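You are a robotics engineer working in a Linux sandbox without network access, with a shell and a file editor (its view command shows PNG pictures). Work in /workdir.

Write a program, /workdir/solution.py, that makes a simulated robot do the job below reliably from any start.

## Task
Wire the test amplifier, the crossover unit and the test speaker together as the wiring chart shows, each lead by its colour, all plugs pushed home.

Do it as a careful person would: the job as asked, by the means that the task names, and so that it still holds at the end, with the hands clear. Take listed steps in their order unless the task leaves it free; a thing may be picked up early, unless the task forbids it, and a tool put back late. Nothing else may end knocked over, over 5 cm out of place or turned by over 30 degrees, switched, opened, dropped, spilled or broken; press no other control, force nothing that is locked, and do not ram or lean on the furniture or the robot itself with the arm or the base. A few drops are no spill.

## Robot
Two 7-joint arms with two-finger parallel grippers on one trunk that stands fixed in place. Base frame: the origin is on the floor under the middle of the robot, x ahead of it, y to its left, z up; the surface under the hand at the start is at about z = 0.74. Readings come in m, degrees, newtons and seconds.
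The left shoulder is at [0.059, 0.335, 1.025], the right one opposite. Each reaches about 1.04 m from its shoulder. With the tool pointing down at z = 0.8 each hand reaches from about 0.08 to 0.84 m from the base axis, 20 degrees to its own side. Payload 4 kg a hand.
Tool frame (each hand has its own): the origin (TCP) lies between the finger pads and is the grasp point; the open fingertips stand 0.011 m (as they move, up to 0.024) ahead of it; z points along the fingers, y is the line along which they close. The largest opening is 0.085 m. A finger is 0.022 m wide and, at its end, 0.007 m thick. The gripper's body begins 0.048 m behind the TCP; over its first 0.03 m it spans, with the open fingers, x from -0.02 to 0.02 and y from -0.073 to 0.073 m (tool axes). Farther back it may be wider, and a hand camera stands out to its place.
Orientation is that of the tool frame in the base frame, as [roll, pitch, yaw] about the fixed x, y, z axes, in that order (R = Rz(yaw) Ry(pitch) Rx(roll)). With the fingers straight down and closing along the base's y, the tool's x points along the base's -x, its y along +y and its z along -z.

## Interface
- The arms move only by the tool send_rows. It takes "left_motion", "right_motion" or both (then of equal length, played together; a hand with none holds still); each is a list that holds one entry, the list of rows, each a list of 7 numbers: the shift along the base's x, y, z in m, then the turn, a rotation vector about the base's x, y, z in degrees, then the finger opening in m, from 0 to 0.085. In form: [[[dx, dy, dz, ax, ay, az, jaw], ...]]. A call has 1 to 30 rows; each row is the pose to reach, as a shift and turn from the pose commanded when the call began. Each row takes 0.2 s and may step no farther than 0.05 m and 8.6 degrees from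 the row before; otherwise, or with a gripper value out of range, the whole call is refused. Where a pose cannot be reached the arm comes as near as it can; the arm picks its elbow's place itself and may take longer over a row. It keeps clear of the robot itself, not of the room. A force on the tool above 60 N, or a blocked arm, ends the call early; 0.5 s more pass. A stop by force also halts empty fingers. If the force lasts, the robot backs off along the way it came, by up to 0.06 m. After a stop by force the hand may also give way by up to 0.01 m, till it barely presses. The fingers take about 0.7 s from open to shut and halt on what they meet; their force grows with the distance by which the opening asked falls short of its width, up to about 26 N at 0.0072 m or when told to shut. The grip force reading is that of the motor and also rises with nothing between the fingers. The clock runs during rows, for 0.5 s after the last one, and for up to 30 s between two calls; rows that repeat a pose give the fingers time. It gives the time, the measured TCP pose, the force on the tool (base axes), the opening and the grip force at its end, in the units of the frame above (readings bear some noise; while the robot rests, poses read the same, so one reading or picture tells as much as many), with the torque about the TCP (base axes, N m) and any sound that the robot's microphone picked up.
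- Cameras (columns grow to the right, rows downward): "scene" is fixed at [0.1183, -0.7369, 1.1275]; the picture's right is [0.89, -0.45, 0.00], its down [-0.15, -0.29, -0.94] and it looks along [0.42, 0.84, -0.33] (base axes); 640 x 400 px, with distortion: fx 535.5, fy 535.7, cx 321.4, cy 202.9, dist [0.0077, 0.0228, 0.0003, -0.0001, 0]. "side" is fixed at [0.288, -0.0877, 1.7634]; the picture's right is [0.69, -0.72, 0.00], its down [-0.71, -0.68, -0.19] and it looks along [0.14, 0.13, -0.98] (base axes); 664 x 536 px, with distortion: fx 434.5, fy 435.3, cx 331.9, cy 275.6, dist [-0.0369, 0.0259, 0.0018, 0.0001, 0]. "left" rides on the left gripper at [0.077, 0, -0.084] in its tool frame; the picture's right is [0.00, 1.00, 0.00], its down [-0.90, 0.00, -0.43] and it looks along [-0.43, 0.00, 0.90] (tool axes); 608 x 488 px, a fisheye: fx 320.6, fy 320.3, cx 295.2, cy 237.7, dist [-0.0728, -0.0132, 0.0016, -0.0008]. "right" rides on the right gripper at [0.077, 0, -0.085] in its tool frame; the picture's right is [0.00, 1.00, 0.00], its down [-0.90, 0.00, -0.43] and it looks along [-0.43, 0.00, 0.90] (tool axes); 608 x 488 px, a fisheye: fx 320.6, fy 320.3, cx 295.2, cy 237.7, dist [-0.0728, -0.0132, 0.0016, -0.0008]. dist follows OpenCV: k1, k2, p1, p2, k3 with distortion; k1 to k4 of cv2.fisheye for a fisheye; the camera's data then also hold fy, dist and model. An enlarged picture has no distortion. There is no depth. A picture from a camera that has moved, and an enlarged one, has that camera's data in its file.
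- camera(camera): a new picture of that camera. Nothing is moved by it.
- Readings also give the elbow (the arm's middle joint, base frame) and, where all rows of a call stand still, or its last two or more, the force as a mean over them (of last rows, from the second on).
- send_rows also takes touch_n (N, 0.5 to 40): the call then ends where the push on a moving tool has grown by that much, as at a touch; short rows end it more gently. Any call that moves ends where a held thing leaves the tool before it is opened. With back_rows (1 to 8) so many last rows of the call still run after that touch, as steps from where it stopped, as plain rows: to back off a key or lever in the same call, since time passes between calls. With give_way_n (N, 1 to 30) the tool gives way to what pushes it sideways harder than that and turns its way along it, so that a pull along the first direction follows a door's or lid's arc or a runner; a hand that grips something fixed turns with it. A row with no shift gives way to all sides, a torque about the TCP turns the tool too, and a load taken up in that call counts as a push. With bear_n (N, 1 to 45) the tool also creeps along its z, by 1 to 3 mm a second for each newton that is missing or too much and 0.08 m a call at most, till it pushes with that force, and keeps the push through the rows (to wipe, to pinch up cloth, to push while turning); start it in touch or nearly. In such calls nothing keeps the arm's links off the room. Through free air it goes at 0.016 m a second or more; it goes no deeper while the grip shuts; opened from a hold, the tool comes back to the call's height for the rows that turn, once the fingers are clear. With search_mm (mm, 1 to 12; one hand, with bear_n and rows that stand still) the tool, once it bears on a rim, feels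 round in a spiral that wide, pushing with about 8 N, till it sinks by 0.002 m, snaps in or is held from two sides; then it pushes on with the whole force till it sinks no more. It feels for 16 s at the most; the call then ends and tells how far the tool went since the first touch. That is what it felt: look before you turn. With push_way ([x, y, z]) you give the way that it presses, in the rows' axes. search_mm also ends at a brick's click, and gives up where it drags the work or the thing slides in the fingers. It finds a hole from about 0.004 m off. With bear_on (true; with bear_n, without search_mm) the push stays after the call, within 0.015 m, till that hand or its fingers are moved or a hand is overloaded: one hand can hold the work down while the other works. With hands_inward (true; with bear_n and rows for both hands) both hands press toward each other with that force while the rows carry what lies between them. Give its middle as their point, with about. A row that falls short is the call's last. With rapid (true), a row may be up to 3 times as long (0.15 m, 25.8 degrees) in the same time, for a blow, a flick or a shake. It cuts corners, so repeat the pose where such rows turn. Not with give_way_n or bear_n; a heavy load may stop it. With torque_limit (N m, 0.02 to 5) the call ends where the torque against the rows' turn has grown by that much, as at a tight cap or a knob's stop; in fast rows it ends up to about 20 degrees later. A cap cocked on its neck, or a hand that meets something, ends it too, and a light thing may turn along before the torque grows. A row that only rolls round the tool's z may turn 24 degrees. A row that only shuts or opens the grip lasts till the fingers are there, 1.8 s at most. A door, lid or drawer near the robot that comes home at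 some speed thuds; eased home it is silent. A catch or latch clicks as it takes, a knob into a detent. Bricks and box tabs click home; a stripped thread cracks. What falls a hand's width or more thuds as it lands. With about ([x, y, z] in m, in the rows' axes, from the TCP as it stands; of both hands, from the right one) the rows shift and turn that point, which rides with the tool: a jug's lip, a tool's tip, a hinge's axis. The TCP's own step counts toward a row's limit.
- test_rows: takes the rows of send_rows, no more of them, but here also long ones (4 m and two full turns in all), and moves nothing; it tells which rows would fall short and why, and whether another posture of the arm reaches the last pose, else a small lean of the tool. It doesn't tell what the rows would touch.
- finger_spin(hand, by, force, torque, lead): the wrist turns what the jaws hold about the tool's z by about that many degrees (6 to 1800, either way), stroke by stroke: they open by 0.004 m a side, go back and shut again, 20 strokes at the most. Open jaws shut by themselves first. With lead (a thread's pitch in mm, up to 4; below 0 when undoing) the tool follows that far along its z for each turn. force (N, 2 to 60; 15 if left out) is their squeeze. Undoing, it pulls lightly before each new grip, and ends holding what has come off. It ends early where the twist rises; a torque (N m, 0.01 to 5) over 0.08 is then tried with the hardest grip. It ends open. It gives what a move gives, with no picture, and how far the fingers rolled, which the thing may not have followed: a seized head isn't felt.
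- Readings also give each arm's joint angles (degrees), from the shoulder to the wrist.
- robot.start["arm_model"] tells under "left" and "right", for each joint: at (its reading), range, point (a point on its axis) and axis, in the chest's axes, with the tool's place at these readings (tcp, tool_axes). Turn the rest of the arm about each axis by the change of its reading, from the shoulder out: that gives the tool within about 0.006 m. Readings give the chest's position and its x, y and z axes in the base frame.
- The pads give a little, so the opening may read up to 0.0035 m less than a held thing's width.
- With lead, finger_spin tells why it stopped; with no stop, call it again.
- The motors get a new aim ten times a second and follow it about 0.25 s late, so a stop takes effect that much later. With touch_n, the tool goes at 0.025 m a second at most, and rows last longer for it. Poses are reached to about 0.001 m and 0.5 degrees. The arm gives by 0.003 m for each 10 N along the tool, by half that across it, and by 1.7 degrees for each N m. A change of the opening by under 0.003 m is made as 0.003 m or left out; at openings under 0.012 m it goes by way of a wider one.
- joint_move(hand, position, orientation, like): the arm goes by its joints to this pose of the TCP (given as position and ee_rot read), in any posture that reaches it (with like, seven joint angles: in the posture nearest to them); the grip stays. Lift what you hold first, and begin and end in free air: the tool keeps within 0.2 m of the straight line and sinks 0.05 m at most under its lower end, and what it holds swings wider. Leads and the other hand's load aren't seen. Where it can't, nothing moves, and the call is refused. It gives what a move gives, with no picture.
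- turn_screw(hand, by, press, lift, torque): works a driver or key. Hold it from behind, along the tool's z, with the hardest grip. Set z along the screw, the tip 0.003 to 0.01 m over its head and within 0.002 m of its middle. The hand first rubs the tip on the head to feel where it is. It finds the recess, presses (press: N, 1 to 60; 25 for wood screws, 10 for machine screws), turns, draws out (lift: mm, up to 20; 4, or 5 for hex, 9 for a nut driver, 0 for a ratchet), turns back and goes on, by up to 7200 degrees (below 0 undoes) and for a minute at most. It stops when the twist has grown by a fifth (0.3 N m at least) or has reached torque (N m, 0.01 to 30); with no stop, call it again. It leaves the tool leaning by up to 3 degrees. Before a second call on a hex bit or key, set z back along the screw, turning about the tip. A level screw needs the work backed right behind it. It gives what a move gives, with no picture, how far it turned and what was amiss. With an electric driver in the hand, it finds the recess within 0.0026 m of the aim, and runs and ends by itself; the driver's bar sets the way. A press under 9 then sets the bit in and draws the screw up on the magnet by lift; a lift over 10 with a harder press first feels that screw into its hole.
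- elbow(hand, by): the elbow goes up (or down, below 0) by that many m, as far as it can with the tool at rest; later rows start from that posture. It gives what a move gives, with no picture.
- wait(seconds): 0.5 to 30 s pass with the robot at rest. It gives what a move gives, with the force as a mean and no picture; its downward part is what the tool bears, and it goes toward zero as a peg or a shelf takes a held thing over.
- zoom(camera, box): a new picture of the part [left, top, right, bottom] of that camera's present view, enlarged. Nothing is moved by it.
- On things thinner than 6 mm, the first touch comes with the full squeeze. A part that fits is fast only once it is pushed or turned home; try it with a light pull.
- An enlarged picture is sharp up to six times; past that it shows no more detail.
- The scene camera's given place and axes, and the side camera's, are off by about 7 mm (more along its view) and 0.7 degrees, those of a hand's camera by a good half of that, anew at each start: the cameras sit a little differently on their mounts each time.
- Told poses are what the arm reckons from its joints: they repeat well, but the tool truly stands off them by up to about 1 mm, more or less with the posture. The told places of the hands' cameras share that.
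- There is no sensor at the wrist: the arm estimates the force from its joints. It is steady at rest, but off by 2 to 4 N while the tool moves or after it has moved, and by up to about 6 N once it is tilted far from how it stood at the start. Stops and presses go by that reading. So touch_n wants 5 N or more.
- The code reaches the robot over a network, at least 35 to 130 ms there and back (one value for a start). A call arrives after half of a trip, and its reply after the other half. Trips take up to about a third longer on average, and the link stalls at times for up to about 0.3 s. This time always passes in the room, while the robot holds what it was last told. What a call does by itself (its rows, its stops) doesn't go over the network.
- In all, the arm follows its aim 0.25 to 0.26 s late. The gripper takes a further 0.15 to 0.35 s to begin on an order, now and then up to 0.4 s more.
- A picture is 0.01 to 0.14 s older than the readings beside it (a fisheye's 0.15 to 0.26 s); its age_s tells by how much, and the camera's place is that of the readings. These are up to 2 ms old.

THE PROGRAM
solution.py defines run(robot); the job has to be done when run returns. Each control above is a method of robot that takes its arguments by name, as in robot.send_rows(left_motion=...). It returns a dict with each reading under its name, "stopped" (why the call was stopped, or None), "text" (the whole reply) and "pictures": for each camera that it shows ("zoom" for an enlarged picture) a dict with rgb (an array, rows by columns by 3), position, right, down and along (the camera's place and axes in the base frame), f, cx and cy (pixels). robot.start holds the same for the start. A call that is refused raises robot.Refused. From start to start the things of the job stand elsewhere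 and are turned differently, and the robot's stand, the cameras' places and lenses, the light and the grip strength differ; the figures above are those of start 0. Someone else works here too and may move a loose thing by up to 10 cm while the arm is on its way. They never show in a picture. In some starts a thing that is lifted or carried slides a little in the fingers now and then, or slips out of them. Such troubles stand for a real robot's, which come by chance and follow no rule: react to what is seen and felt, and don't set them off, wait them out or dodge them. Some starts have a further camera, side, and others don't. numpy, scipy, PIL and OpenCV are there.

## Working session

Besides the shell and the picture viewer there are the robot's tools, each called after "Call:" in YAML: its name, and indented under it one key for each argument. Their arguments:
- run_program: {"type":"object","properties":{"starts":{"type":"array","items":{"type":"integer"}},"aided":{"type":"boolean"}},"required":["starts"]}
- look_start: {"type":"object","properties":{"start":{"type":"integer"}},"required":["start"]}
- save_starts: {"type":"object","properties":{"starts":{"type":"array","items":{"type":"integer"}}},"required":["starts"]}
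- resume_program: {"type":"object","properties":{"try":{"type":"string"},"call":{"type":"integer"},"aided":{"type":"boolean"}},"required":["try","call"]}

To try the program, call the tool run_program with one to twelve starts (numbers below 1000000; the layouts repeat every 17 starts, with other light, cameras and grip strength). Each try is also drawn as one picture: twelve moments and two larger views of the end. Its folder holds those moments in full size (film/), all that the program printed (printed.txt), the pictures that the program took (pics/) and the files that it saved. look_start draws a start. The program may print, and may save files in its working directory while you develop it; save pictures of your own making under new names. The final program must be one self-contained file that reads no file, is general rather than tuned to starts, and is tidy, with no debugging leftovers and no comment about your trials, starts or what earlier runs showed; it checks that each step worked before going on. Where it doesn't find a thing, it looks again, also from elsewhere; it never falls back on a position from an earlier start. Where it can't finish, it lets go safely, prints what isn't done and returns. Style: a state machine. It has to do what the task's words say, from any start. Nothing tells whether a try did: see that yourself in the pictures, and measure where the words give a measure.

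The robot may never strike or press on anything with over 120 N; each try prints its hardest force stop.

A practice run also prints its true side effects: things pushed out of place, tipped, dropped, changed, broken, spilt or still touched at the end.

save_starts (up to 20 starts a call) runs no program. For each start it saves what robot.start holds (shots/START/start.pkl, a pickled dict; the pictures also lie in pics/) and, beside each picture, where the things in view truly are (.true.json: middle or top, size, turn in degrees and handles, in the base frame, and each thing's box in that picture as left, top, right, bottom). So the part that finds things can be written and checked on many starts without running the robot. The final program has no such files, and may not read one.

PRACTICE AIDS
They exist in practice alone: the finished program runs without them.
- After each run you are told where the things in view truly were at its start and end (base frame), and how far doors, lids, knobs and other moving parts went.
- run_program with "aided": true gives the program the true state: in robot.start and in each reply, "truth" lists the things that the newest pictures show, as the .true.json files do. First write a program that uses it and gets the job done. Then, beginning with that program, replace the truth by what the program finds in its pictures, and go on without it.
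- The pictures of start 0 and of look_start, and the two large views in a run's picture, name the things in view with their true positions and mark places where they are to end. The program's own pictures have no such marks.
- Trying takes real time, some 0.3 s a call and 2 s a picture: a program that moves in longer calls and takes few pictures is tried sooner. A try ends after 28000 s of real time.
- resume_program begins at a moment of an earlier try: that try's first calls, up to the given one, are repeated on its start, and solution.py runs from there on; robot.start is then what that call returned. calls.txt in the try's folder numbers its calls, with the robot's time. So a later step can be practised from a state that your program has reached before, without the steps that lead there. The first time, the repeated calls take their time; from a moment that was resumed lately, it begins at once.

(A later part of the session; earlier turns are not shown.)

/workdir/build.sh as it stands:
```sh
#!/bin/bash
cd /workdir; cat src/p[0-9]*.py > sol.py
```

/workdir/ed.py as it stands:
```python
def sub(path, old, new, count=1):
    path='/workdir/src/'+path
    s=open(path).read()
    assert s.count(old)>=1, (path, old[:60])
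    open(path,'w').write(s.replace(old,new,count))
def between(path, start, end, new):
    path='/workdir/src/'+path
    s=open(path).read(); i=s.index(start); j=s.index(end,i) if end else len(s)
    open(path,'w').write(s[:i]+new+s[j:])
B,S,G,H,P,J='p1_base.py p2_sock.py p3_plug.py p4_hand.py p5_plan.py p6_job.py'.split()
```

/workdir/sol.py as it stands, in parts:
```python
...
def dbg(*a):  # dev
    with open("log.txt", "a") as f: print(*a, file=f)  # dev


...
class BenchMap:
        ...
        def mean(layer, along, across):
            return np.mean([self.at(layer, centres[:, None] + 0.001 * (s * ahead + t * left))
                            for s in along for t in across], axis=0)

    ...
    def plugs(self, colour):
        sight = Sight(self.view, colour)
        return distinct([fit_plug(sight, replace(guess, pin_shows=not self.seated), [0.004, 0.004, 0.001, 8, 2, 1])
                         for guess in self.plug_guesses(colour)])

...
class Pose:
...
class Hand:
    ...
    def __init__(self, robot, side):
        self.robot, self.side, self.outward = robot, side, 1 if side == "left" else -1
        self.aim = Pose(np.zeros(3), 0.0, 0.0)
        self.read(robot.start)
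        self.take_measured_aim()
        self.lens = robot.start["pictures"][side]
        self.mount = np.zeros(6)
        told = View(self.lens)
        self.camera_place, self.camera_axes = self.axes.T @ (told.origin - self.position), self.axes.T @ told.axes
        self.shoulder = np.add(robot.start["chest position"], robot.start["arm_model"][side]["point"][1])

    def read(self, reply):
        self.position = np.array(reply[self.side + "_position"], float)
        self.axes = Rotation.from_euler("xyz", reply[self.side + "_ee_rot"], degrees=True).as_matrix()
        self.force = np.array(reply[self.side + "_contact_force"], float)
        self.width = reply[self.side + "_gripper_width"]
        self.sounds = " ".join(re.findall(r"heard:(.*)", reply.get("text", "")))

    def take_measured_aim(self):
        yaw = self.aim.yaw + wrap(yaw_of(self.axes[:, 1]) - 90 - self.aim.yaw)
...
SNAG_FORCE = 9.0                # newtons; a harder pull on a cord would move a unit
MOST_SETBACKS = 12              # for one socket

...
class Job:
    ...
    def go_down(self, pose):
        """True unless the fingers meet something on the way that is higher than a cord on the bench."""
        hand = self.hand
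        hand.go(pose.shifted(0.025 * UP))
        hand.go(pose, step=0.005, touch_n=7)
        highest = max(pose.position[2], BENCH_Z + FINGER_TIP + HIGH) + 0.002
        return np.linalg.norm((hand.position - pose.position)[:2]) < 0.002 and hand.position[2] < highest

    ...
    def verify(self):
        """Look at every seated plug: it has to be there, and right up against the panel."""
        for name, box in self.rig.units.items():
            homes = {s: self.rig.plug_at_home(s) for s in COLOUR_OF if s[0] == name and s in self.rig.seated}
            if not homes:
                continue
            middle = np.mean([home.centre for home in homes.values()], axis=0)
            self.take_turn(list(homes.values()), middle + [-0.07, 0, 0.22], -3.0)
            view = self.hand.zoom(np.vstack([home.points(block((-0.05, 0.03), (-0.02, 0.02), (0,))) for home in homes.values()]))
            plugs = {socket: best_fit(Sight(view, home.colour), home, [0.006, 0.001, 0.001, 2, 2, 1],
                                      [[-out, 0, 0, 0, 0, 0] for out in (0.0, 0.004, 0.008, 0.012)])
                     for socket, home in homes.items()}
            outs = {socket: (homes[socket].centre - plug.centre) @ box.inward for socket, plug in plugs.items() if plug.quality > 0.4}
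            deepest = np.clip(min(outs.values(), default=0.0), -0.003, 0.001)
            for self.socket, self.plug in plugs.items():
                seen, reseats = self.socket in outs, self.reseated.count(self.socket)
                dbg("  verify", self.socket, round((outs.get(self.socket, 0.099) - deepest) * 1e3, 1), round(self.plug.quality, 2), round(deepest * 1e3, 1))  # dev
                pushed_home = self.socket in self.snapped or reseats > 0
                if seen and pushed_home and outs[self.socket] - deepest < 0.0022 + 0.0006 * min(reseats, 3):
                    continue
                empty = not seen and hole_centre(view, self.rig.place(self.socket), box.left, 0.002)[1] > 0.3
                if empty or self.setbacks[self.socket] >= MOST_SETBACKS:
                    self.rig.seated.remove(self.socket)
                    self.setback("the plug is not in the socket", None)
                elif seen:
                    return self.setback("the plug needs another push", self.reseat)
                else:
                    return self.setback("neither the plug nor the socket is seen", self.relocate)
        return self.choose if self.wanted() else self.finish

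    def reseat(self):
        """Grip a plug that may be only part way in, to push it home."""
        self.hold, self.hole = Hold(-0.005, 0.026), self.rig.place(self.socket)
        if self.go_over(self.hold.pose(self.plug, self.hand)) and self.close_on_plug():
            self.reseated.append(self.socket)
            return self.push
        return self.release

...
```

```bash
cd /workdir && cat src/p2_sock.py
```

```text
# ---------------------------------------------------------------------------------------------------
# Units and their sockets
# ---------------------------------------------------------------------------------------------------

@dataclass
class Unit:
    name: str
    middle: np.ndarray      # of the front panel, at the sockets' height
    yaw: float              # the way in which plugs go in

    @property
    def inward(self):
        return heading(self.yaw)

    @property
    def left(self):
        return heading(self.yaw + 90)

    def socket(self, label):
        return self.middle + self.left * PANELS[self.name][2][label]

    def corners(self):
        width, height, _ = PANELS[self.name]
        local = block((0, UNIT_DEPTH), (-width / 2, width / 2), (BENCH_Z - SOCKET_Z, BENCH_Z - SOCKET_Z + height))
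        return self.middle + local @ turn([0, 0, self.yaw]).T

    def distance(self, points):
        """From the unit's box; below zero inside it."""
        width, height, _ = PANELS[self.name]
        d = np.asarray(points) - self.middle
        out = np.stack([np.abs(d @ self.inward - UNIT_DEPTH / 2) - UNIT_DEPTH / 2,
                        np.abs(d @ self.left) - width / 2,
                        d[..., 2] + SOCKET_Z - BENCH_Z - height], -1)
        return np.linalg.norm(np.maximum(out, 0), axis=-1) + np.minimum(out.max(-1), 0)


def ring_kernel(inner, outer, cell, half, sector=None):
    y, x = np.mgrid[-half:half + 1, -half:half + 1] * cell
    r = np.hypot(x, y)
    kernel = np.clip((outer - r) / cell + 0.5, 0, 1) * np.clip((r - inner) / cell + 0.5 + (inner == 0), 0, 1)
    if sector is not None:
        kernel *= np.cos(np.arctan2(y, x) - np.radians(sector)) > 0.7
    return (kernel / kernel.sum()).astype(np.float32)


def ring_score(logs, cell, sectors=(0, 90, 180, 270)):
    """Above 1 where an upright picture of a panel shows a gold ring round a dark hole."""
    half = int(0.013 / cell)
    gold, light = goldness(logs), logs[..., 0]
    hole = cv2.filter2D(light, -1, ring_kernel(0, 0.0015, cell, half))
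    score = np.full(gold.shape, np.inf, np.float32)
    for sector in sectors:
        ring = ring_kernel(0.0042, 0.0078, cell, half, sector)
        rim = cv2.filter2D(gold, -1, ring - ring_kernel(0.0102, 0.0128, cell, half, sector))
        score = np.minimum(score, np.minimum(rim / 0.08, (cv2.filter2D(light, -1, ring) - hole) / 0.12))
    return score


def panel_points(middle, left, half_width, half_height, cell):
    across = np.arange(-round(half_width / cell), round(half_width / cell) + 1) * cell
    down = np.arange(-round(half_height / cell), round(half_height / cell) + 1) * cell
    return middle - across[None, :, None] * left - down[:, None, None] * UP


def hole_centre(view, guess, left, reach):
    """The middle of the dark hole within `reach` of `guess`, on the panel through it, and its contrast."""
    cell, half = 0.0002, 22
    light = view.sample(view.rgb, panel_points(guess, left, reach + half * cell, reach + half * cell, cell))
    kernel = ring_kernel(HOLE_RADIUS, 0.0042, cell, half) - ring_kernel(0, HOLE_RADIUS, cell, half)
    light = light[..., :2].mean(-1, dtype=np.float32)
    score = cv2.filter2D(light, -1, kernel)[half:-half, half:-half]
    row, col = strongest(score)
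    middle = (score.shape[0] - 1) / 2
    around = light[half + int(row) - 16:half + int(row) + 17, half + int(col) - 16:half + int(col) + 17]
    point = guess - (col - middle) * cell * left - (row - middle) * cell * UP
    return point, float(score.max() / (np.percentile(around, 80) + 5))


def find_rings(view):
    """Pixels of the empty sockets in a picture, from a sweep of upright planes over the bench."""
    logs, cell, left = log_colours(view.rgb), 0.001, np.array([0.0, 1.0, 0.0])
    found = []
    for ahead in np.geomspace(0.08, 0.62, 42):
        points = panel_points(np.array([view.origin[0] + ahead, view.origin[1], SOCKET_Z]), left,
                              min(1.3 * np.hypot(ahead, view.origin[2] - SOCKET_Z), 0.5), 0.024, cell)
        score = ring_score(view.sample(logs, points), cell)
        peaks = (score > 1) & (score == ndimage.maximum_filter(score, 9)) & view.shows(points, 8)
        peaks[:13] = peaks[-13:] = False
        found += [(score[r, c], points[r, c]) for r, c in zip(*np.nonzero(peaks))]
    pixels = []
    for _, point in sorted(found, key=lambda f: -f[0]):
        pixel = view.project(hole_centre(view, point, left, 0.002)[0])
        if all(np.linalg.norm(pixel - p) > 4 for p in pixels):
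            pixels.append(pixel)
    return np.array(pixels).reshape(-1, 2)


def match_units(points, tolerance=0.009):
    """Units whose rows of sockets fit these points; the longest row is placed first."""
    units, free = {}, np.asarray(points)[:, :2]
    for name, (width, _, offsets) in PANELS.items():
        offsets = np.array(list(offsets.values()))
        best = None
        for i, j in np.argwhere(free[:, None, 1] > free[None, :, 1] + 0.03):
            span = free[i] - free[j]
            left = unit(span)
            if left[1] < 0.8:
                continue
            for a, b in np.argwhere(np.abs(offsets[:, None] - offsets - np.linalg.norm(span)) < tolerance):
                middle = (free[i] + free[j] - (offsets[a] + offsets[b]) * left) / 2
                guess = Unit(name, np.append(middle, SOCKET_Z), yaw_of(left) - 90)
                if any(abs((guess.middle - u.middle) @ u.left) < (width + PANELS[u.name][0]) / 2 - 0.02
                       and abs((guess.middle - u.middle) @ u.inward) < UNIT_DEPTH for u in units.values()):
                    continue
                gaps = np.linalg.norm(middle + offsets[:, None, None] * left - free, axis=-1)
                seen = (gaps.min(1) < tolerance).sum()
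                apart = min([np.linalg.norm(guess.middle - u.middle) for u in units.values()], default=0)
                score = seen + np.clip(1 - gaps / tolerance, 0, 1).sum() * 0.2 - 2 * apart
                if seen >= min(len(offsets), 4) and (best is None or score > best[0]):
                    best = score, guess, gaps.min(0) > 2 * tolerance
        if best:
            units[name], free = best[1], free[best[2]]
    return units


def label_rings(view, pixels, units, tolerance):
    """Which socket each ring of a picture is."""
    names = [(u.name, label) for u in units.values() for label in PANELS[u.name][2]]
    if not len(pixels):
        return []
    sockets = np.array([units[name].socket(label) for name, label in names])
    gaps = np.linalg.norm(view.on_plane(pixels, SOCKET_Z * UP, UP)[:, None] - sockets, axis=-1)
    return [(names[k], pixels[gaps[:, k].argmin()]) for k in range(len(names)) if gaps[:, k].min() < tolerance]


def adjust(units, sightings, hands):
    """Refine the units' places and the mounts of the hands' cameras together; returns the units.

    `sightings` holds (hand, picture, labelled rings).
    """
    spread = np.array([0.004] * 3 + [0.4] * 3)

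    def unpack(x):
        shifts = x[6 * len(hands):].reshape(-1, 4)
        return ({box.name: Unit(box.name, box.middle + 0.001 * s[:3], box.yaw + s[3]) for box, s in zip(units.values(), shifts)},
                {hand: x[6 * i:6 * i + 6] * spread for i, hand in enumerate(hands)})

    def residuals(x):
        new_units, mounts = unpack(x)
        misses = [View(picture, mounts[hand]).project([new_units[name].socket(label) for (name, label), _ in rings])
                  - [pixel for _, pixel in rings] for hand, picture, rings in sightings if rings]
        heights = [(box.middle[2] - SOCKET_Z) / 0.0007 for box in new_units.values()]
        return np.concatenate([0.6 * softened(np.vstack(misses).ravel()), x[:6 * len(hands)], heights])

    start = np.concatenate([hand.mount / spread for hand in hands] + [np.zeros(4 * len(units))])
    units, mounts = unpack(least_squares(residuals, start).x)
    for hand in hands:
        hand.mount = mounts[hand]
    dbg("  adjust", [len(s[2]) for s in sightings], [(m * [1e3, 1e3, 1e3, 1, 1, 1]).round(1) for m in mounts.values()], [(u.middle.round(4), round(float(u.yaw), 1)) for u in units.values()], [np.abs(View(p, h.mount).project([units[n].socket(l) for (n, l), _ in r]) - [q for _, q in r]).mean().round(2) for h, p, r in sightings if r])  # dev
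    return units


def relocated(box, marks):
    """The unit, moved so that its sockets lie on the most marks; `marks` holds for each label where it may be.

    None unless two sockets at least agree.
    """
    best, best_score = None, 1.2
    for label, points in marks.items():
        for point, swing in itertools.product(points, range(-15, 16)):
            guess = replace(box, yaw=box.yaw + swing)
            guess.middle = box.middle + point - guess.socket(label)
            misses = np.array([min(own - guess.socket(other), key=np.linalg.norm) for other, own in marks.items() if len(own)])
            fits = np.clip(1 - np.sum(misses ** 2, axis=1) / 0.007 ** 2, 0, 1)
            score = fits.sum() - 4 * np.linalg.norm(guess.middle - box.middle) - abs(swing) / 60
            if score > best_score:
                best, best_score = replace(guess, middle=guess.middle + fits @ misses / fits.sum()), score
    return best
```

```bash
cd /workdir && cat src/p3_plug.py; cat summ.py
```

```text
# ---------------------------------------------------------------------------------------------------
# Plugs and cords
# ---------------------------------------------------------------------------------------------------

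# Each colour's difference from grey, as (log red - log green, goldness).
TINTS = {"red": (1.1, 0.68), "green": (-0.68, 0.15), "blue": (-0.48, -0.75), "yellow": (0.08, 0.8)}


@dataclass(eq=False)
class Plug:
    colour: str
    centre: np.ndarray
    axes: np.ndarray        # columns: towards the pin, to its left, up
    roll: float = 0.0       # of its eight flats
    pin_shows: bool = True
    quality: float = 0.0    # the share of its outline that pictures bear out

    @property
    def along(self):
        return self.axes[:, 0]

    @property
    def yaw(self):
        return yaw_of(self.along)

    @property
    def tip(self):
        return self.centre + PLUG_TIP * self.along

    @property
    def tail(self):
        return self.centre + PLUG_TAIL * self.along

    def points(self, local):
        return self.centre + np.asarray(local) @ self.axes.T

    def surface(self, local):
        return self.points(local @ turn([self.roll, 0, 0]).T)

    def nudged(self, step):
        """Shifted along its own axes by step[:3], turned left by step[3], nose up by step[4], rolled by step[5]."""
        return replace(self, centre=self.points(step[:3]), axes=self.axes @ turn([0, -step[4], step[3]]),
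                       roll=self.roll + step[5])

    def carried(self, position, axes):
        return replace(self, centre=position + axes @ self.centre, axes=axes @ self.axes)

    def relative_to(self, position, axes):
        return self.carried(-axes.T @ position, axes.T)

    def blocks(self):
        return [self.surface(part) for part in PLUG_PARTS.values()]


def level_plug(colour, centre, yaw):
    return Plug(colour, np.asarray(centre, float), turn([0, 0, yaw]))


def turned_part(stations, corners):
    angles = (np.arange(corners) + 0.5) * 2 * np.pi / corners
    return np.array([[s, r * np.cos(a), r * np.sin(a)] for s, r in stations for a in angles])


PLUG_PARTS = {
    "grip": turned_part([(PLUG_REAR, 0.006), (PLUG_REAR + 0.0022, PLUG_RADIUS), (PLUG_FRONT, PLUG_RADIUS)], 8),
    "sleeve": turned_part([(PLUG_TAIL, 0.003), (PLUG_REAR, 0.0045)], 16),
    "pin": turned_part([(PLUG_FRONT, PIN_RADIUS), (PLUG_TIP - 0.002, PIN_RADIUS), (PLUG_TIP, 0.0008)], 16),
    "cord": turned_part([(PLUG_TAIL - 0.012, CORD_RADIUS), (PLUG_TAIL, CORD_RADIUS)], 16),
}


def outline(view, plug):
    """Points round the plug's silhouette, in its own frame, with their outward directions in the picture.

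    Their kinds are 0 on the moulding, 1 on the pin and 2 where the moulding borders on the pin.
    """
    hulls = {}
    for name, part in PLUG_PARTS.items():
        pixels = view.project(plug.surface(part)).astype(np.float32)
        order = cv2.convexHull(pixels, returnPoints=False)[:, 0]
        hulls[name] = part[order], pixels[order]
    points, normals, kinds = [], [], []
    for name in ("grip", "sleeve", "pin") if plug.pin_shows else ("grip", "sleeve"):
        corners, pixels = hulls[name]
        for a, b, pa, pb in zip(corners, np.roll(corners, -1, 0), pixels, np.roll(pixels, -1, 0)):
            normal = unit(np.array([pb[1] - pa[1], pa[0] - pb[0]]) + 1e-9)
            normal *= np.sign(normal @ (pa - pixels.mean(0)))
            count = int(np.ceil(np.linalg.norm(b - a) / (0.003 if abs(b[0] - a[0]) > 0.02 else 0.001)))
            for t in (np.arange(count) + 0.5) / count:
                pixel = tuple(float(v) for v in pa + t * (pb - pa))
                over = [n for n in hulls if n != name and cv2.pointPolygonTest(hulls[n][1], pixel, False) >= 0]
                if not over or (name == "grip" and over == ["pin"]):
                    points.append(a + t * (b - a))
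                    normals.append(normal)
                    kinds.append(2 if over else int(name == "pin"))
    return np.array(points), np.array(normals), np.array(kinds)


class Sight:
    """A picture as three channels, one for each kind of outline point, that are higher inside a plug than outside."""

    def __init__(self, view, colour):
        self.view = view
        logs = cv2.GaussianBlur(log_colours(view.rgb), (0, 0), 0.8)
        gold = goldness(logs)
        if colour == "black":
            body = -0.8 * logs.mean(-1)
        else:
            red, yellow = np.array(TINTS[colour]) / np.dot(TINTS[colour], TINTS[colour])
            body = float(red) * (logs[..., 0] - logs[..., 1]) + float(yellow) * gold
        self.channels = np.dstack([body, 1.6 * gold, logs.mean(-1) if colour == "yellow" else -1.6 * gold])


class Edges:
    """The picture's edges within `reach` of a plug's outline."""

    def __init__(self, sight, plug, reach):
        self.view = view = sight.view
        self.local, self.normals, self.kinds = outline(view, plug)
        self.per_metre = per_metre = view.focal[0] / np.linalg.norm(plug.centre - view.origin)
        cell = max(0.5, 0.0001 * per_metre)
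        width = int(round(max(1.5, 0.0005 * per_metre) / cell))
        count = int(np.ceil(reach * per_metre / cell))
        offsets = np.arange(-count - width, count + width + 1) * cell
        points, rows = plug.surface(self.local), np.arange(len(self.kinds))
        pixels = view.project(points)
        profile = sample(sight.channels, pixels[:, None] + offsets[:, None] * self.normals[:, None])[rows, :, self.kinds]
        steps = ndimage.correlate1d(profile, np.r_[np.ones(width), 0, -np.ones(width)] / width, axis=1)
        offsets, steps = offsets[width:-width], steps[:, width:-width]
        best = np.argmax((steps * np.exp(-0.5 * (offsets / (reach * per_metre)) ** 2))[:, 1:-1], axis=1) + 1
        shift = offsets[best] + cell * peak_offset(*(steps[rows, best + k] for k in (-1, 0, 1)))
        self.pixels = pixels + shift[:, None] * self.normals
        self.strength = np.clip(steps[rows, best] / 0.3, 0, 1) * view.shows(points)
        self.noise = max(0.7, 0.00012 * per_metre, 0.15 * reach * per_metre)

    def misses(self, plug):
        return np.sum((self.view.project(plug.surface(self.local)) - self.pixels) * self.normals, axis=1)

    def residuals(self, plug):
        return 0.5 * self.strength * softened(self.misses(plug) / self.noise)

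    def agreement(self, plug):
        agree = np.minimum(2 * self.strength, 1) * (np.abs(self.misses(plug)) < max(1.3, 0.0004 * self.per_metre))
        if not plug.pin_shows or not (self.kinds > 0).any():
            return float(agree.mean())
        return float(0.6 * agree[self.kinds == 0].mean() + 0.4 * agree[self.kinds > 0].mean())


def fit_plug(sight, guess, spread, start=np.zeros(6)):
    """Lay the plug's outline on the picture's edges; `spread` is how far it may be from `guess` (see nudged)."""
    spread = np.asarray(spread, float)
    x = np.asarray(start) / spread
    for reach in (0.003, 0.002, 0.001, 0.001):
        edges = Edges(sight, guess.nudged(x * spread), reach)
        x = least_squares(lambda x: np.append(edges.residuals(guess.nudged(x * spread)), x), x, method="lm", xtol=1e-3).x
    plug = guess.nudged(x * spread)
    return replace(plug, quality=edges.agreement(plug))


def best_fit(sight, guess, spread, starts):
    return max((fit_plug(sight, guess, spread, start) for start in starts), key=lambda plug: plug.quality)


class BenchMap:
    """A picture laid flat at the height of the loose plugs, or of the seated ones, sorted into the leads' colours."""
    cell = 0.001

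    def __init__(self, view, middle, half, hiding, seated=False):
        self.view, self.seated = view, seated
        self.corner = np.array([middle[0] - half[0], middle[1] - half[1]])
        x, y = np.meshgrid(*(c + np.arange(0, 2 * h, self.cell) for c, h in zip(self.corner, half)))
        self.grid = np.dstack([x, y, np.full_like(x, SOCKET_Z if seated else BENCH_Z + PLUG_RADIUS)])
        self.seen = view.shows(self.grid) & (view.sample(covered_pixels(view, hiding), self.grid) == 0)
        self.seen[[0, -1]] = self.seen[:, [0, -1]] = False
        blur = max(0.6, 0.4 * self.cell * view.focal[0] / (view.origin[2] - BENCH_Z))
        logs = view.sample(cv2.GaussianBlur(log_colours(view.rgb), (0, 0), blur), self.grid)
        tint = np.dstack([logs[..., 0] - logs[..., 1], goldness(logs)])
        grey = self.seen & (np.linalg.norm(tint, axis=-1) < 0.25)
        if grey.any():
            tint -= np.median(tint[grey], axis=0)
        self.colours = {}
        for colour, (red, yellow) in TINTS.items():
            like = tint[..., 0] * red + tint[..., 1] * yellow - 1.4 * np.abs(tint[..., 0] * yellow - tint[..., 1] * red)
            self.colours[colour] = np.clip((like / (red ** 2 + yellow ** 2) - 0.15) / 0.25, 0, 1) * self.seen
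        light = logs.mean(-1)
        around = cv2.morphologyEx(light, cv2.MORPH_CLOSE, disc(41))
        plain = np.clip((0.4 - np.linalg.norm(tint, axis=-1)) / 0.15, 0, 1)
        self.colours["black"] = np.clip((around - light - 0.3) / 0.3, 0, 1) * plain * self.seen
        self.gold = np.clip((tint[..., 1] - np.abs(tint[..., 0] - 0.1) - 0.05) / 0.2, 0, 1) * self.seen

    def at(self, layer, points):
        return sample(np.asarray(layer, np.float32), (points[..., :2] - self.corner) / self.cell)

    def plug_guesses(self, colour):
        """Places and headings where a thick stretch of this colour ends in a pin, the best first."""
        layer = self.colours[colour]
        layer = np.maximum(layer, 0.85 * cv2.morphologyEx(layer, cv2.MORPH_CLOSE, disc(9)))     # fills in the gloss
        thick = cv2.filter2D(layer, -1, ring_kernel(0, 0.0055, self.cell, 6)) > 0.6
        thick[::2, 1::2] = thick[1::2, ::2] = False
        centres = self.grid[thick][:12000]
        if not len(centres):
            return []
        yaws = np.arange(-30, 31, 6.0) if self.seated else np.arange(-180, 180, 6.0)
        ahead = np.array([heading(yaw) for yaw in yaws])
        left = np.cross(UP, ahead)

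        def mean(layer, along, across):
            return np.mean([self.at(layer, centres[:, None] + 0.001 * (s * ahead + t * left))
                            for s in along for t in across], axis=0)

        sides = [mean(layer, (-10, 0, 10), (side,)) for side in (-11, 11)]
        score = (mean(layer, (-12, -6, 0, 6, 13), (-4.2, 0, 4.2)) - 0.5 * np.minimum(*sides) - 0.1 * np.maximum(*sides)
                 - 0.4 * mean(layer, (20, 24), (-5, 5)) - 0.2 * mean(layer, (-23,), (-7, 7))
                 + 0.3 * mean(layer, (-18, -23, -29), (0,)) + 0.3 * mean(self.gold, (21, 25, 29), (0,))
                 - 0.2 * mean(layer, (38, 43), (0,)))
        guesses = []
        for k in np.argsort(-score.max(1)):
            if score[k].max() < 0.85 or len(guesses) == 6:
                break
            if all(np.linalg.norm(centres[k] - g.centre) > 0.011 for g in guesses):
                guesses.append(level_plug(colour, centres[k], yaws[score[k].argmax()]))
        return guesses

    def plugs(self, colour):
        sight = Sight(self.view, colour)
        return distinct([fit_plug(sight, replace(guess, pin_shows=not self.seated), [0.004, 0.004, 0.001, 8, 2, 1])
                         for guess in self.plug_guesses(colour)])

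    def follow_cord(self, plug, steps=36, stride=0.005):
        """The smoothest line of the plug's colour that leads away from its tail."""
        layer = self.colours[plug.colour].astype(np.float32)
        reward = 1.6 * cv2.GaussianBlur(layer, (0, 0), 1.2) - cv2.GaussianBlur(layer, (0, 0), 4.5) - 0.25
        covered = ~self.seen | (np.max([v for c, v in self.colours.items() if c != plug.colour], axis=0) > 0.5)
        reward[covered & (reward < 0)] = 0
        bends = np.array([-20.0, -11.0, -4.0, 0.0, 4.0, 11.0, 20.0])
        paths, yaws, scores = plug.tail[None, None, :2], np.array([plug.yaw + 180]), np.zeros(1)
        for _ in range(steps):
            yaws = yaws[:, None] + bends
            ends = paths[:, -1:] + stride * np.dstack([np.cos(np.radians(yaws)), np.sin(np.radians(yaws))])
            scores = (scores[:, None] + self.at(reward, ends) - (bends / 25) ** 2).ravel()
            yaws, ends, order = yaws.ravel(), ends.reshape(-1, 2), np.argsort(-scores)
            cells = np.round(np.column_stack([ends / self.cell, yaws / 6]))[order]
            keep = order[np.sort(np.unique(cells, axis=0, return_index=True)[1])[:200]]
            paths = np.concatenate([paths[keep // len(bends)], ends[keep, None]], axis=1)
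            yaws, scores = yaws[keep], scores[keep]
        return np.column_stack([paths[0], np.full(steps + 1, BENCH_Z + PLUG_RADIUS)])

    def lying_on(self, cord, colour):
        """The colours that hide a stretch of this cord."""
        line = (cord[:-1, None] + np.arange(0, 1, 0.2)[:, None] * np.diff(cord, axis=0)[:, None]).reshape(1, -1, 3)
        hidden = self.at(self.colours[colour], line) < 0.3
        return {other for other, layer in self.colours.items() if np.sum(hidden & (self.at(layer, line) > 0.8)) > 1}


def covered_pixels(view, blocks, margin=2):
    """The pixels that these convex blocks cover."""
    mask = np.zeros(view.rgb.shape[:2], np.uint8)
    for corners in blocks:
        points = skin(corners)
        points = points[(points - view.origin) @ view.axes[:, 2] > 0.004]
        if len(points) > 2:
            cv2.fillConvexPoly(mask, cv2.convexHull(np.clip(view.project(points), -9999, 9999).astype(np.int32)), 255)
    return cv2.dilate(mask, np.ones((2 * margin + 1,) * 2, np.uint8))


def distinct(plugs, least=0.45):
    """The well-seen plugs, the best first, without those that overlap a better one."""
    kept = []
    for plug in sorted(plugs, key=lambda p: -p.quality):
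        if plug.quality > least and not any(overlap(plug, other) for other in kept):
            kept.append(plug)
    return kept


def overlap(a, b):
    along, across, _ = np.abs(a.axes.T @ (b.centre - a.centre))
    return a.colour == b.colour and along < 0.028 and across < 0.011
import sys,re,glob
for d in sys.argv[1:]:
    L=open(d+'/log.txt').read().split('\n')
    t=[l for l in L if l.startswith('   go')][-1]
    print('=====',d,'t',re.search(r' t ([\d.]+)',t).group(1), open(d+'/printed.txt').read().strip().split('\n')[-1][:80])
    out=[];cur=''
    for l in L:
        if l.startswith('STATE inspect'): out.append(cur); cur=re.sub(r"[(),']",'',l[14:]).replace('crossover','x').replace('speaker','s').replace('amplifier','a')+':'
        elif l.startswith('  top'): p=l.replace('[',' ').replace(']',' ').split(); cur+=f' {p[1][0].upper()}({float(p[2]):.3f},{float(p[3]):.3f},{float(p[5]):.0f}) q{p[7]}'
        elif l.startswith('  map'): cur+=' m'+l.split()[1]
        elif l.startswith('  hold'):
            m=re.search(r'offset=(\S+), opening=(\S+), aside=(\S+), floor=(\S+)\) (\S+)',l); cur+=' %s%g/%g c%s'%('HI' if float(m[4])>0.001 else 'lo',float(m[1])*1e3,float(m[2])*1e3,m[5])
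        elif l.startswith('  tow'): cur+=' TOW '+' '.join(l.split()[1:3])
        elif l.startswith('  SETBACK'): cur+=' !'+l[10:]+';'
        elif l.startswith('  final'): cur+=' '+('ok' if 'True' in l else 'NOSNAP')+l.split()[2]
        elif l.startswith('  unreach'): cur+=' unreach'
        elif l.startswith('  crossings'): cur+=' X'+','.join(l.split()[2:])
        elif l.startswith('  slid'): cur+=' slid'
        elif l.startswith('  verify'):
            p=l.split()
            if abs(float(p[-3]))>1.5 or float(p[-2])<0.7: cur+=' V'+p[2][1:-2]+'(%s,%s,%s)'%tuple(p[-3:])
        elif l.startswith('   go'):
            s=re.search(r' t [\d.]+ (.*)',l).group(1).replace('snap','').strip()
            if s: cur+=' <'+s[:50]+'>'
    out.append(cur)
    for o in out:
        if re.fullmatch(r'\S+ \S+: \S+ q\S+ m\d+ lo\S+ c\S+ ok\S+',o) and '-v' not in sys.argv[0]: print('   ',o.split(':')[0],o.split()[2],end=';')
        else: print('\n  ',o)
    print()
```

```bash
cd /workdir && python3 summ.py runs/017_start36 runs/017_start37 runs/017_start44 runs/017_start45 runs/017_start46; grep -h "heard" -r runs/017_start45/calls.txt | head -3; grep -c pop runs/0*/log.txt | grep -v ":0"
```

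```text
===== runs/017_start36 t 558.7 All ten plugs are home.

   
    s TWEETER R(0.576,-0.084,22);    x HIGH R(0.551,-0.043,14);    x IN- L(0.567,0.205,12);    a MINUS L(0.564,0.258,22);    s COM R(0.579,0.083,-16);
   x COM: L(0.527,0.136,83) q0.86 m6 HI-2/30 c1.52 ok21.06

   x IN+: L(0.567,0.326,-18) q0.97 m7 HI-2/30 c2.15 ok18.67
    a PLUS L(0.584,0.370,38);
   x LOW: R(0.593,-0.176,-43) q1.0 m9 TOW 5.63 -0.105 !the plug has to be drawn into the open; <stopped in row 8 (right hand): the force on the to> <stopped in row 6 (right hand): the force on the to>

   x LOW: R(0.563,-0.170,-39) q1.0 m10 HI-2/24 c3.23 !the fingers met something;

   x LOW: R(0.563,-0.170,-39) q1.0 m11 HI-2/24 c3.03 TOW 3.16 -0.025 !the plug has to be drawn into the open;

   x LOW: R(0.562,-0.170,-39) q1.0 m12 HI-6/24 c3.39 TOW 3.88 -0.01 !the plug has to be drawn into the open;

   x LOW: R(0.562,-0.170,-39) q1.0 m13 HI-2/24 c3.32 TOW 5.64 0.007 !the plug has to be drawn into the open; <stopped in row 11 (right hand): the force on the t>

   x LOW: R(0.513,-0.184,-60) q0.93 X-0.011,0.013 m14 TOW 9.41 -0.04 !the plug has to be drawn into the open;
    x LOW R(0.548,-0.164,-50);
   s WOOFER: R(0.513,-0.113,-94) q0.93 m16 HI-2/24 c4.54 ok17.45 VIN+(1.7,0.95,-3.0)

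===== runs/017_start37 t 529.7 All ten plugs are home.

   
    a MINUS L(0.537,0.091,1);    x IN- L(0.578,0.044,-12);    x COM R(0.509,-0.040,-54);    s COM R(0.495,-0.142,-44);    x IN+ L(0.464,0.153,-8);    a PLUS L(0.476,0.207,52);    x LOW R(0.513,-0.262,3);    s WOOFER R(0.457,-0.264,-67);    x HIGH R(0.549,-0.189,-46);
   s TWEETER: R(0.524,-0.227,-36) q0.93 X-0.016,0.0 m10 TOW 8.56 -0.065 !the plug has to be drawn into the open; <stopped in row 7 (right hand): the force on the to> <stopped in row 6 (right hand): the force on the to>

   s TWEETER: R(0.494,-0.240,-52) q0.86 X-0.019,0.013 m11 TOW 7.44 -0.125 !the plug has to be drawn into the open;

   s TWEETER: R(0.494,-0.240,-52) q0.85 X-0.019,0.013 m12 TOW 10.86 -0.07 !the plug has to be drawn into the open;

   s TWEETER: R(0.494,-0.240,-52) q0.86 X-0.02,0.013 m13 TOW 11.44 -0.125 !the plug has to be drawn into the open;

   s TWEETER: R(0.494,-0.240,-52) q0.86 X-0.019,0.013 m14 TOW 14.12 -0.085 !the plug has to be drawn into the open; <stopped in row 6 (right hand): the force on the to>

   s TWEETER: R(0.493,-0.240,-52) q0.86 X-0.017,0.013 m15 TOW 14.49 -0.07 !the plug has to be drawn into the open; <stopped in row 5 (right hand): the held thing left> <stopped in row 1 (right hand): the force on the to>

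   s TWEETER: R(0.483,-0.262,-74) q0.95 m16 lo-2/24 c1.47 ok17.32 VHIGH(0.4,0.59,-1.7)

===== runs/017_start44 t 496.9 All ten plugs are home.

   
    s COM R(0.523,0.076,17);    x COM L(0.485,0.080,68);    x IN+ L(0.511,0.296,9);    a PLUS L(0.508,0.347,36);
   a MINUS: L(0.516,0.245,-8) q0.95 m5 HI-2/24 c2.08 ok18.72
    x IN- L(0.518,0.190,-25);    s TWEETER R(0.574,-0.065,12);    x HIGH R(0.571,-0.017,2);
   x LOW: R(0.521,-0.160,-17) q0.95 X-0.02,-0.002 m9 TOW 4.25 -0.07 !the plug has to be drawn into the open;

   x LOW: L(0.494,-0.101,-1) q1.0 m10 lo-2/24 c0.93 <stopped in row 15 (left hand): the force on the to> !the hand did not get to the socket;

   x LOW: R(0.492,-0.098,-3) q0.98 X-0.009,0.002 m11 TOW 3.31 -0.055 !the plug has to be drawn into the open;
    x LOW R(0.445,-0.115,-11);
   s WOOFER: R(0.454,-0.153,-59) q1.0 m13 lo-2/30 c0.0 ok18.89 VHIGH(0.8,0.54,-1.7)

===== runs/017_start45 t 702.0 All ten plugs are home.

   

   x IN-: L(0.606,0.211,11) q0.96 m1 TOW 4.32 -0.025 !the plug has to be drawn into the open;
    x LOW L(0.554,-0.082,11);    s WOOFER R(0.564,-0.124,-64);    a PLUS L(0.571,0.354,-14);    x IN+ L(0.571,0.291,-21);    s TWEETER R(0.586,-0.025,-3);    x HIGH L(0.596,0.033,33);    x IN- L(0.590,0.266,21);
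   a MINUS: L(0.581,0.330,84) q0.95 X-0.011,0.004 m9 TOW 3.76 -0.055 !the plug has to be drawn into the open; <stopped in row 10 (left hand): the force on the to>
    a MINUS L(0.513,0.342,115);    s COM R(0.595,0.121,-52);
   x COM: L(0.572,0.204,83) q0.99 m12 HI-2/24 c3.0 <stopped in row 15 (left hand): the force on the to> !the hand did not get to the socket; <stopped in row 2 (left hand): the force on the too> <stopped in row 5 (left hand): the force on the too>

   x COM: R(0.564,0.178,60) q1.0 m13 HI-2/24 c2.55 <stopped in row 12 (right hand): the force on the t> !the hand did not get to the socket;

   x COM: L(0.559,0.180,69) q1.0 m14 HI-2/24 c2.38 <stopped in row 13 (left hand): the force on the to> !the hand did not get to the socket; <stopped in row 2 (left hand): the force on the too> <stopped in row 6 (left hand): the force on the too>

   x COM: L(0.581,0.144,66) q0.99 m15 HI-6/24 c3.19 ok18.12 VIN+(2.6,0.97,-0.8) !the plug needs another push; !the fingers met something; VIN+(2.8,0.97,-1.1) !the plug needs another push; !the fingers met something; !the plug needs another push; !the fingers met something; !the plug needs another push; NOSNAP20.25 !no snap was heard;

===== runs/017_start46 t 470.1 All ten plugs are home.

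   
    x HIGH R(0.615,-0.075,14);    s TWEETER R(0.623,-0.127,-50);    x LOW R(0.617,-0.183,-10);    s WOOFER R(0.607,-0.219,-45);    s COM R(0.590,0.073,-18);
   x COM: L(0.573,0.034,58) q1.0 m6 HI-2/24 c4.75 ok18.59
    x IN- L(0.609,0.198,-22);    a MINUS L(0.606,0.243,62);    x IN+ L(0.638,0.349,-17);
   a PLUS: L(0.647,0.392,40) q0.97 m10 lo-2/30 c0.0 ok18.15 VHIGH(2.4,0.69,-3.0) !the plug needs another push; NOSNAP27.56 !no snap was heard; VIN+(2.6,0.69,-3.0) !the plug needs another push; NOSNAP28.83 !no snap was heard; VIN+(-1.2,0.46,-3.0) VIN-(102.0,0.38,-3.0) !neither the plug nor the socket is seen; VCOM(1.6,1.0,-3.0) VHIGH(2.7,0.71,-3.0)

runs/012_start28/log.txt:1
```

```bash
cd /workdir && grep -E "STATE choose|  order|  move|touching" runs/017_start45/log.txt | head -90; ls runs/017_start45/pics | head -50
```

```text
STATE choose None
  touching black green True 0.031
  touching green black False 0.237
  order ('black', 'blue', 'yellow', 'green', 'red') 0.274
  move 0.083 red [0.569 0.353 0.747] -14 0.97 ('amplifier', 'PLUS')
  move 0.106 red [0.558 0.307 0.747] -14 0.96 ('crossover', 'IN+')
  move 0.082 black [0.614 0.228 0.747] 5 0.98 ('amplifier', 'MINUS')
  move 0.0 black [0.605 0.21  0.747] 11 1.0 ('crossover', 'IN-')
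  move 0.0 blue [ 0.554 -0.083  0.747] 10 1.0 ('crossover', 'LOW')
  move 0.349 blue [ 0.563 -0.13   0.747] 11 1.0 ('speaker', 'WOOFER')
  move 1.634 green [0.62  0.139 0.747] -30 1.0 ('crossover', 'COM')
  move 1.139 green [0.598 0.099 0.747] -30 0.99 ('speaker', 'COM')
  move 0.155 yellow [0.588 0.023 0.747] -3 0.98 ('crossover', 'HIGH')
  move 0.033 yellow [ 0.585 -0.025  0.747] -3 0.98 ('speaker', 'TWEETER')
STATE choose ('crossover', 'IN-')
  touching black green False 0.026
  touching green black False 0.237
  order ('blue', 'yellow', 'red', 'black', 'green') 0.427
  move 0.0 red [0.569 0.353 0.747] -14 0.96 ('amplifier', 'PLUS')
  move 0.023 red [0.558 0.307 0.747] -14 0.96 ('crossover', 'IN+')
  move 0.611 black [0.532 0.266 0.747] 68 0.98 ('amplifier', 'MINUS')
  move 0.011 black [0.588 0.266 0.747] 21 1.0 ('crossover', 'IN-')
  move 0.0 blue [ 0.554 -0.083  0.747] 10 1.0 ('crossover', 'LOW')
  move 0.349 blue [ 0.563 -0.13   0.747] 11 1.0 ('speaker', 'WOOFER')
  move 1.47 green [0.619 0.139 0.747] -30 0.99 ('crossover', 'COM')
  move 0.976 green [0.598 0.098 0.747] -30 0.99 ('speaker', 'COM')
  move 0.154 yellow [0.588 0.023 0.747] -3 0.97 ('crossover', 'HIGH')
  move 0.033 yellow [ 0.585 -0.025  0.747] -3 0.97 ('speaker', 'TWEETER')
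STATE choose ('crossover', 'LOW')
  touching black green True 0.039
  touching green black False 0.236
  order ('red', 'yellow', 'black', 'green') 0.149
  move 0.0 red [0.569 0.353 0.747] -14 0.96 ('amplifier', 'PLUS')
  move 0.023 red [0.558 0.307 0.747] -14 0.96 ('crossover', 'IN+')
  move 0.611 black [0.532 0.266 0.747] 68 0.99 ('amplifier', 'MINUS')
  move 0.011 black [0.589 0.266 0.747] 21 1.0 ('crossover', 'IN-')
  move -0.2 blue [ 0.564 -0.125  0.747] -64 0.99 ('speaker', 'WOOFER')
  move 1.557 green [0.619 0.139 0.747] -30 0.99 ('crossover', 'COM')
  move 1.065 green [0.598 0.098 0.747] -30 0.98 ('speaker', 'COM')
  move 0.116 yellow [0.588 0.023 0.747] -3 0.98 ('crossover', 'HIGH')
  move 0.0 yellow [ 0.585 -0.025  0.747] -3 0.99 ('speaker', 'TWEETER')
STATE choose ('speaker', 'WOOFER')
  touching black green False 0.026
  touching green black False 0.236
  order ('red', 'yellow', 'black', 'green') 0.306
  move 0.0 red [0.57  0.353 0.747] -14 0.96 ('amplifier', 'PLUS')
  move 0.02 red [0.558 0.307 0.747] -14 0.96 ('crossover', 'IN+')
  move 0.611 black [0.532 0.266 0.747] 68 0.99 ('amplifier', 'MINUS')
  move 0.011 black [0.589 0.266 0.747] 21 1.0 ('crossover', 'IN-')
  move 1.405 green [0.619 0.139 0.747] -30 0.99 ('crossover', 'COM')
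  move 0.909 green [0.599 0.098 0.747] -29 0.99 ('speaker', 'COM')
  move 0.115 yellow [0.588 0.023 0.747] -3 0.98 ('crossover', 'HIGH')
  move 0.0 yellow [ 0.585 -0.025  0.747] -3 0.98 ('speaker', 'TWEETER')
STATE choose ('amplifier', 'PLUS')
  touching black green True 0.039
  touching green black False 0.236
  order ('yellow', 'black', 'green') 0.097
  move -0.2 red [0.57  0.29  0.747] -21 0.95 ('crossover', 'IN+')
  move 0.6 black [0.532 0.266 0.747] 68 0.96 ('amplifier', 'MINUS')
  move 0.0 black [0.589 0.266 0.747] 21 1.0 ('crossover', 'IN-')
  move 1.562 green [0.619 0.139 0.747] -30 1.0 ('crossover', 'COM')
  move 1.066 green [0.599 0.099 0.747] -29 0.99 ('speaker', 'COM')
  move 0.131 yellow [0.588 0.022 0.747] -2 0.99 ('crossover', 'HIGH')
  move 0.0 yellow [ 0.585 -0.025  0.747] -3 0.98 ('speaker', 'TWEETER')
STATE choose ('crossover', 'IN+')
  touching black green True 0.036
  touching green black False 0.237
  order ('yellow', 'black', 'green') 0.094
  move 0.6 black [0.538 0.273 0.747] 65 0.99 ('amplifier', 'MINUS')
  move 0.0 black [0.589 0.265 0.747] 21 1.0 ('crossover', 'IN-')
  move 1.566 green [0.619 0.139 0.747] -30 1.0 ('crossover', 'COM')
  move 1.072 green [0.598 0.098 0.747] -29 0.99 ('speaker', 'COM')
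  move 0.127 yellow [0.588 0.022 0.747] -2 0.98 ('crossover', 'HIGH')
  move 0.0 yellow [ 0.585 -0.025  0.747] -3 0.98 ('speaker', 'TWEETER')
STATE choose ('speaker', 'TWEETER')
  touching black green True 0.036
  touching green black False 0.237
  order ('black', 'green') 0.095
  move 0.6 black [0.538 0.274 0.747] 65 0.99 ('amplifier', 'MINUS')
  move 0.0 black [0.589 0.266 0.747] 21 1.0 ('crossover', 'IN-')
  move 1.468 green [0.619 0.139 0.747] -30 1.0 ('crossover', 'COM')
  move 0.974 green [0.599 0.099 0.747] -30 0.99 ('speaker', 'COM')
  move -0.2 yellow [0.595 0.032 0.747] 33 1.0 ('crossover', 'HIGH')
STATE choose ('crossover', 'HIGH')
  touching black green True 0.036
  touching green black False 0.236
  order ('black', 'green') 0.095
  move 0.6 black [0.538 0.273 0.747] 66 0.99 ('amplifier', 'MINUS')
  move 0.0 black [0.589 0.266 0.747] 21 1.0 ('crossover', 'IN-')
  move 1.466 green [0.619 0.139 0.747] -30 1.0 ('crossover', 'COM')
000_left.json
000_left.png
000_right.json
000_right.png
000_scene.json
000_scene.png
000_side.json
000_side.png
006_left.json
006_left.png
007_right.json
007_right.png
010_left.json
010_left.png
011_right.json
011_right.png
014_left.json
014_left.png
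015_right.json
015_right.png
018_left.json
018_left.png
019_right.json
019_right.png
022_zoom.json
022_zoom.png
036_left.json
036_left.png
037_right.json
037_right.png
040_zoom.json
040_zoom.png
043_zoom.json
043_zoom.png
050_zoom.json
050_zoom.png
060_left.json
060_left.png
061_right.json
061_right.png
064_zoom.json
064_zoom.png
067_zoom.json
067_zoom.png
074_zoom.json
074_zoom.png
085_left.json
085_left.png
086_right.json
086_right.png
```

View /workdir/runs/017_start45/film.png

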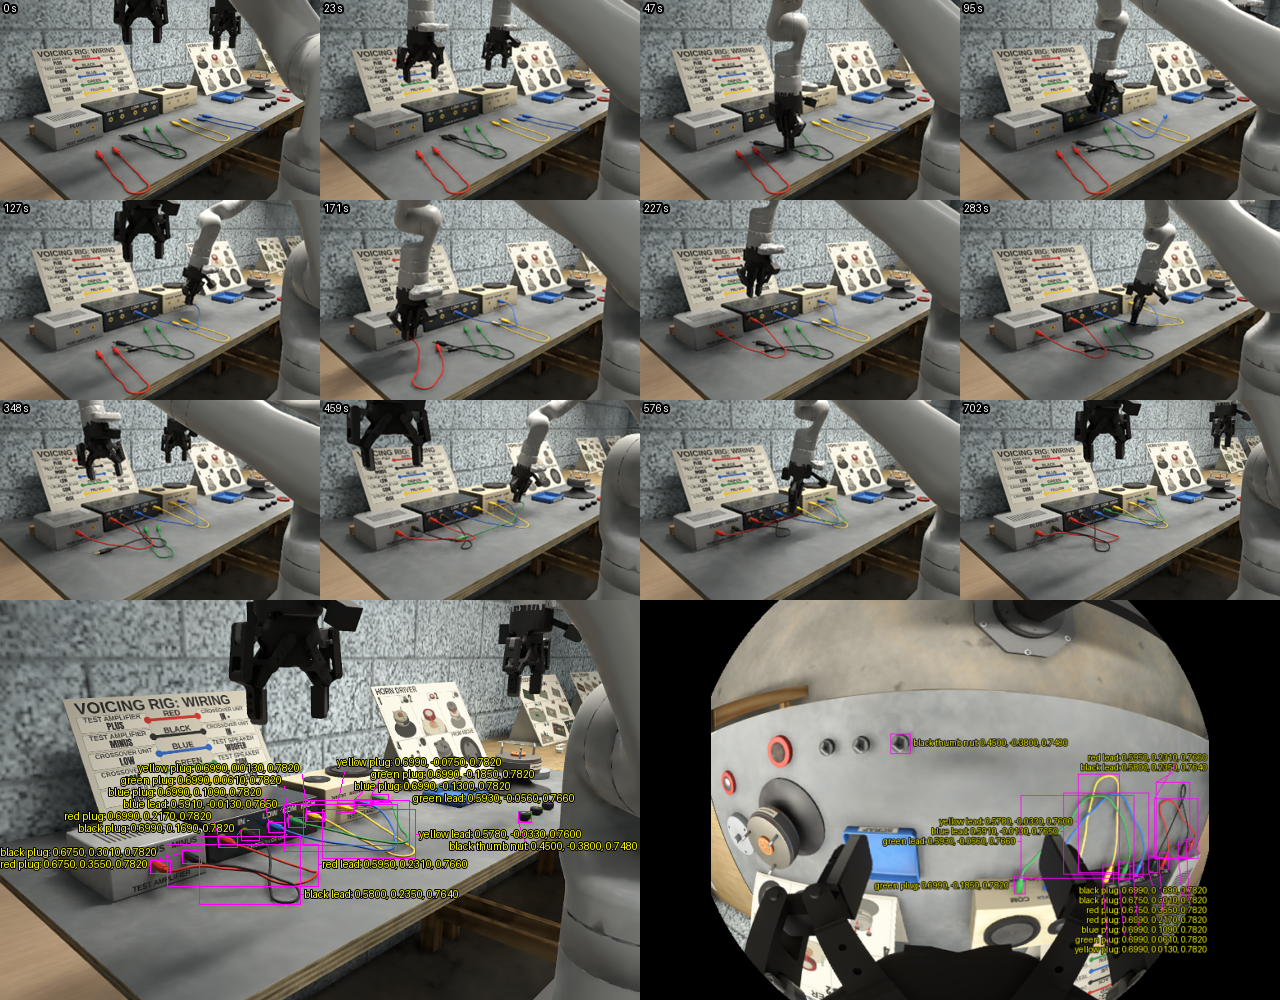

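```bash
cd /workdir && cp -r src src_v4 && cat > /tmp/e1.py <<'EOF'
from ed import *
# pops
sub(H, '''        self.aim = Pose(np.zeros(3), 0.0, 0.0)
        self.read(robot.start)''', '''        self.aim, self.heard_pop = Pose(np.zeros(3), 0.0, 0.0), False
        self.read(robot.start)''')
sub(H, '''reply.get("text", "")))
''', '''reply.get("text", "")))
        self.heard_pop |= "pop" in self.sounds      # as when a plug is pulled out
''')
between(J, '''            deepest = np.clip(''', '''                empty = not seen''', '''            for self.socket, self.plug in plugs.items():
                seen, reseats = self.socket in outs, self.reseated.count(self.socket)
                dbg("  verify", self.socket, round(self.standing_out(outs) * 1e3, 1) if seen else 99, round(self.plug.quality, 2), round(outs.get(self.socket, 0.099) * 1e3, 1))  # dev
                slack = (0.002 if any(hand.heard_pop for hand in self.hands) else 0.0035) + 0.0006 * min(reseats, 3)
                if seen and (self.socket in self.snapped or reseats) and self.standing_out(outs) < slack:
                    continue
''')
sub(J, '''    def reseat(self):''', '''    def standing_out(self, outs):
        """How far the plug stands out from its neighbours; the unit may have given way to the pushes."""
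        place = self.rig.place(self.socket)
        beside = [out for socket, out in outs.items() if 0 < np.linalg.norm(self.rig.place(socket) - place) < 0.07]
        return outs[self.socket] - min(np.mean(beside or [0.0]), 0.001)

    def reseat(self):''')
sub(J, "[:2]) < 0.002 and hand.position[2] < highest", "[:2]) < 0.0035 and hand.position[2] < highest")
sub(J, "MOST_SETBACKS = 12 ", "MOST_SETBACKS = 16 ")
EOF
python3 /tmp/e1.py && ./build.sh && python3 -c "import sol" && grep -B3 -A12 pop runs/012_start28/log.txt | cut -c1-220
```

```text
   go left [0.651  0.0606 0.8046] 9.8 0.0 0.0 err [ 1.2  3.1 -0.3] F [-0.8  5.3  1.4] w 0.014 t 443.1  
  SETBACK the hand did not get to the socket
STATE put_down ('crossover', 'COM')
   go left [0.4663 0.1825 0.7899] 9.8 40.0 0.0 err [ 2.  -9.2  2.6] F [ 5.5 -7.5  1.8] w 0.014 t 446.9   pop
   go left [0.4663 0.1825 0.7699] 9.8 40.0 0.0 err [ 0.2 -1.2  0.2] F [ 5.1 -8.9  2.1] w 0.014 t 448.4  
STATE withdraw ('crossover', 'COM')
   go left [0.4663 0.1825 0.7699] 9.8 40.0 0.024 err [ 0.7 -5.2  2.3] F [0.9 1.7 1.9] w 0.024 t 450.6  
   go left [0.4643 0.1808 0.89  ] 9.8 40.0 0.024 err [-2.9  5.9 -2.4] F [-0.6  1.2  0.2] w 0.024 t 455.9  
   go left [0.4525 0.2046 0.8876] 9.4 39.8 0.024 err [ 0.  -0.6 -0.5] F [ 0.5 -0.4  1.4] w 0.024 t 457.3  
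   go left [0.4506 0.203  0.9176] 9.4 39.8 0.024 err [ 0.   0.2 -0.4] F [-0.3  1.1 -0.2] w 0.024 t 459.2  
STATE choose ('crossover', 'COM')
   go left [0.6548 0.2705 0.9547] -10.0 0.0 0.085 err [-0.4  0.  -0.6] F [-1.3  0.3  0.4] w 0.0848 t 462.0  
   go right [ 0.6711 -0.0691  0.9671] 0.0 0.0 0.085 err [-0.1  0.7  0.2] F [ 0.2 -0.8 -0.1] w 0.0853 t 462.0  
  order () 0
  move -0.1 green [0.475 0.16  0.747] 66 0.94 ('crossover', 'COM')
STATE inspect ('crossover', 'COM')
```

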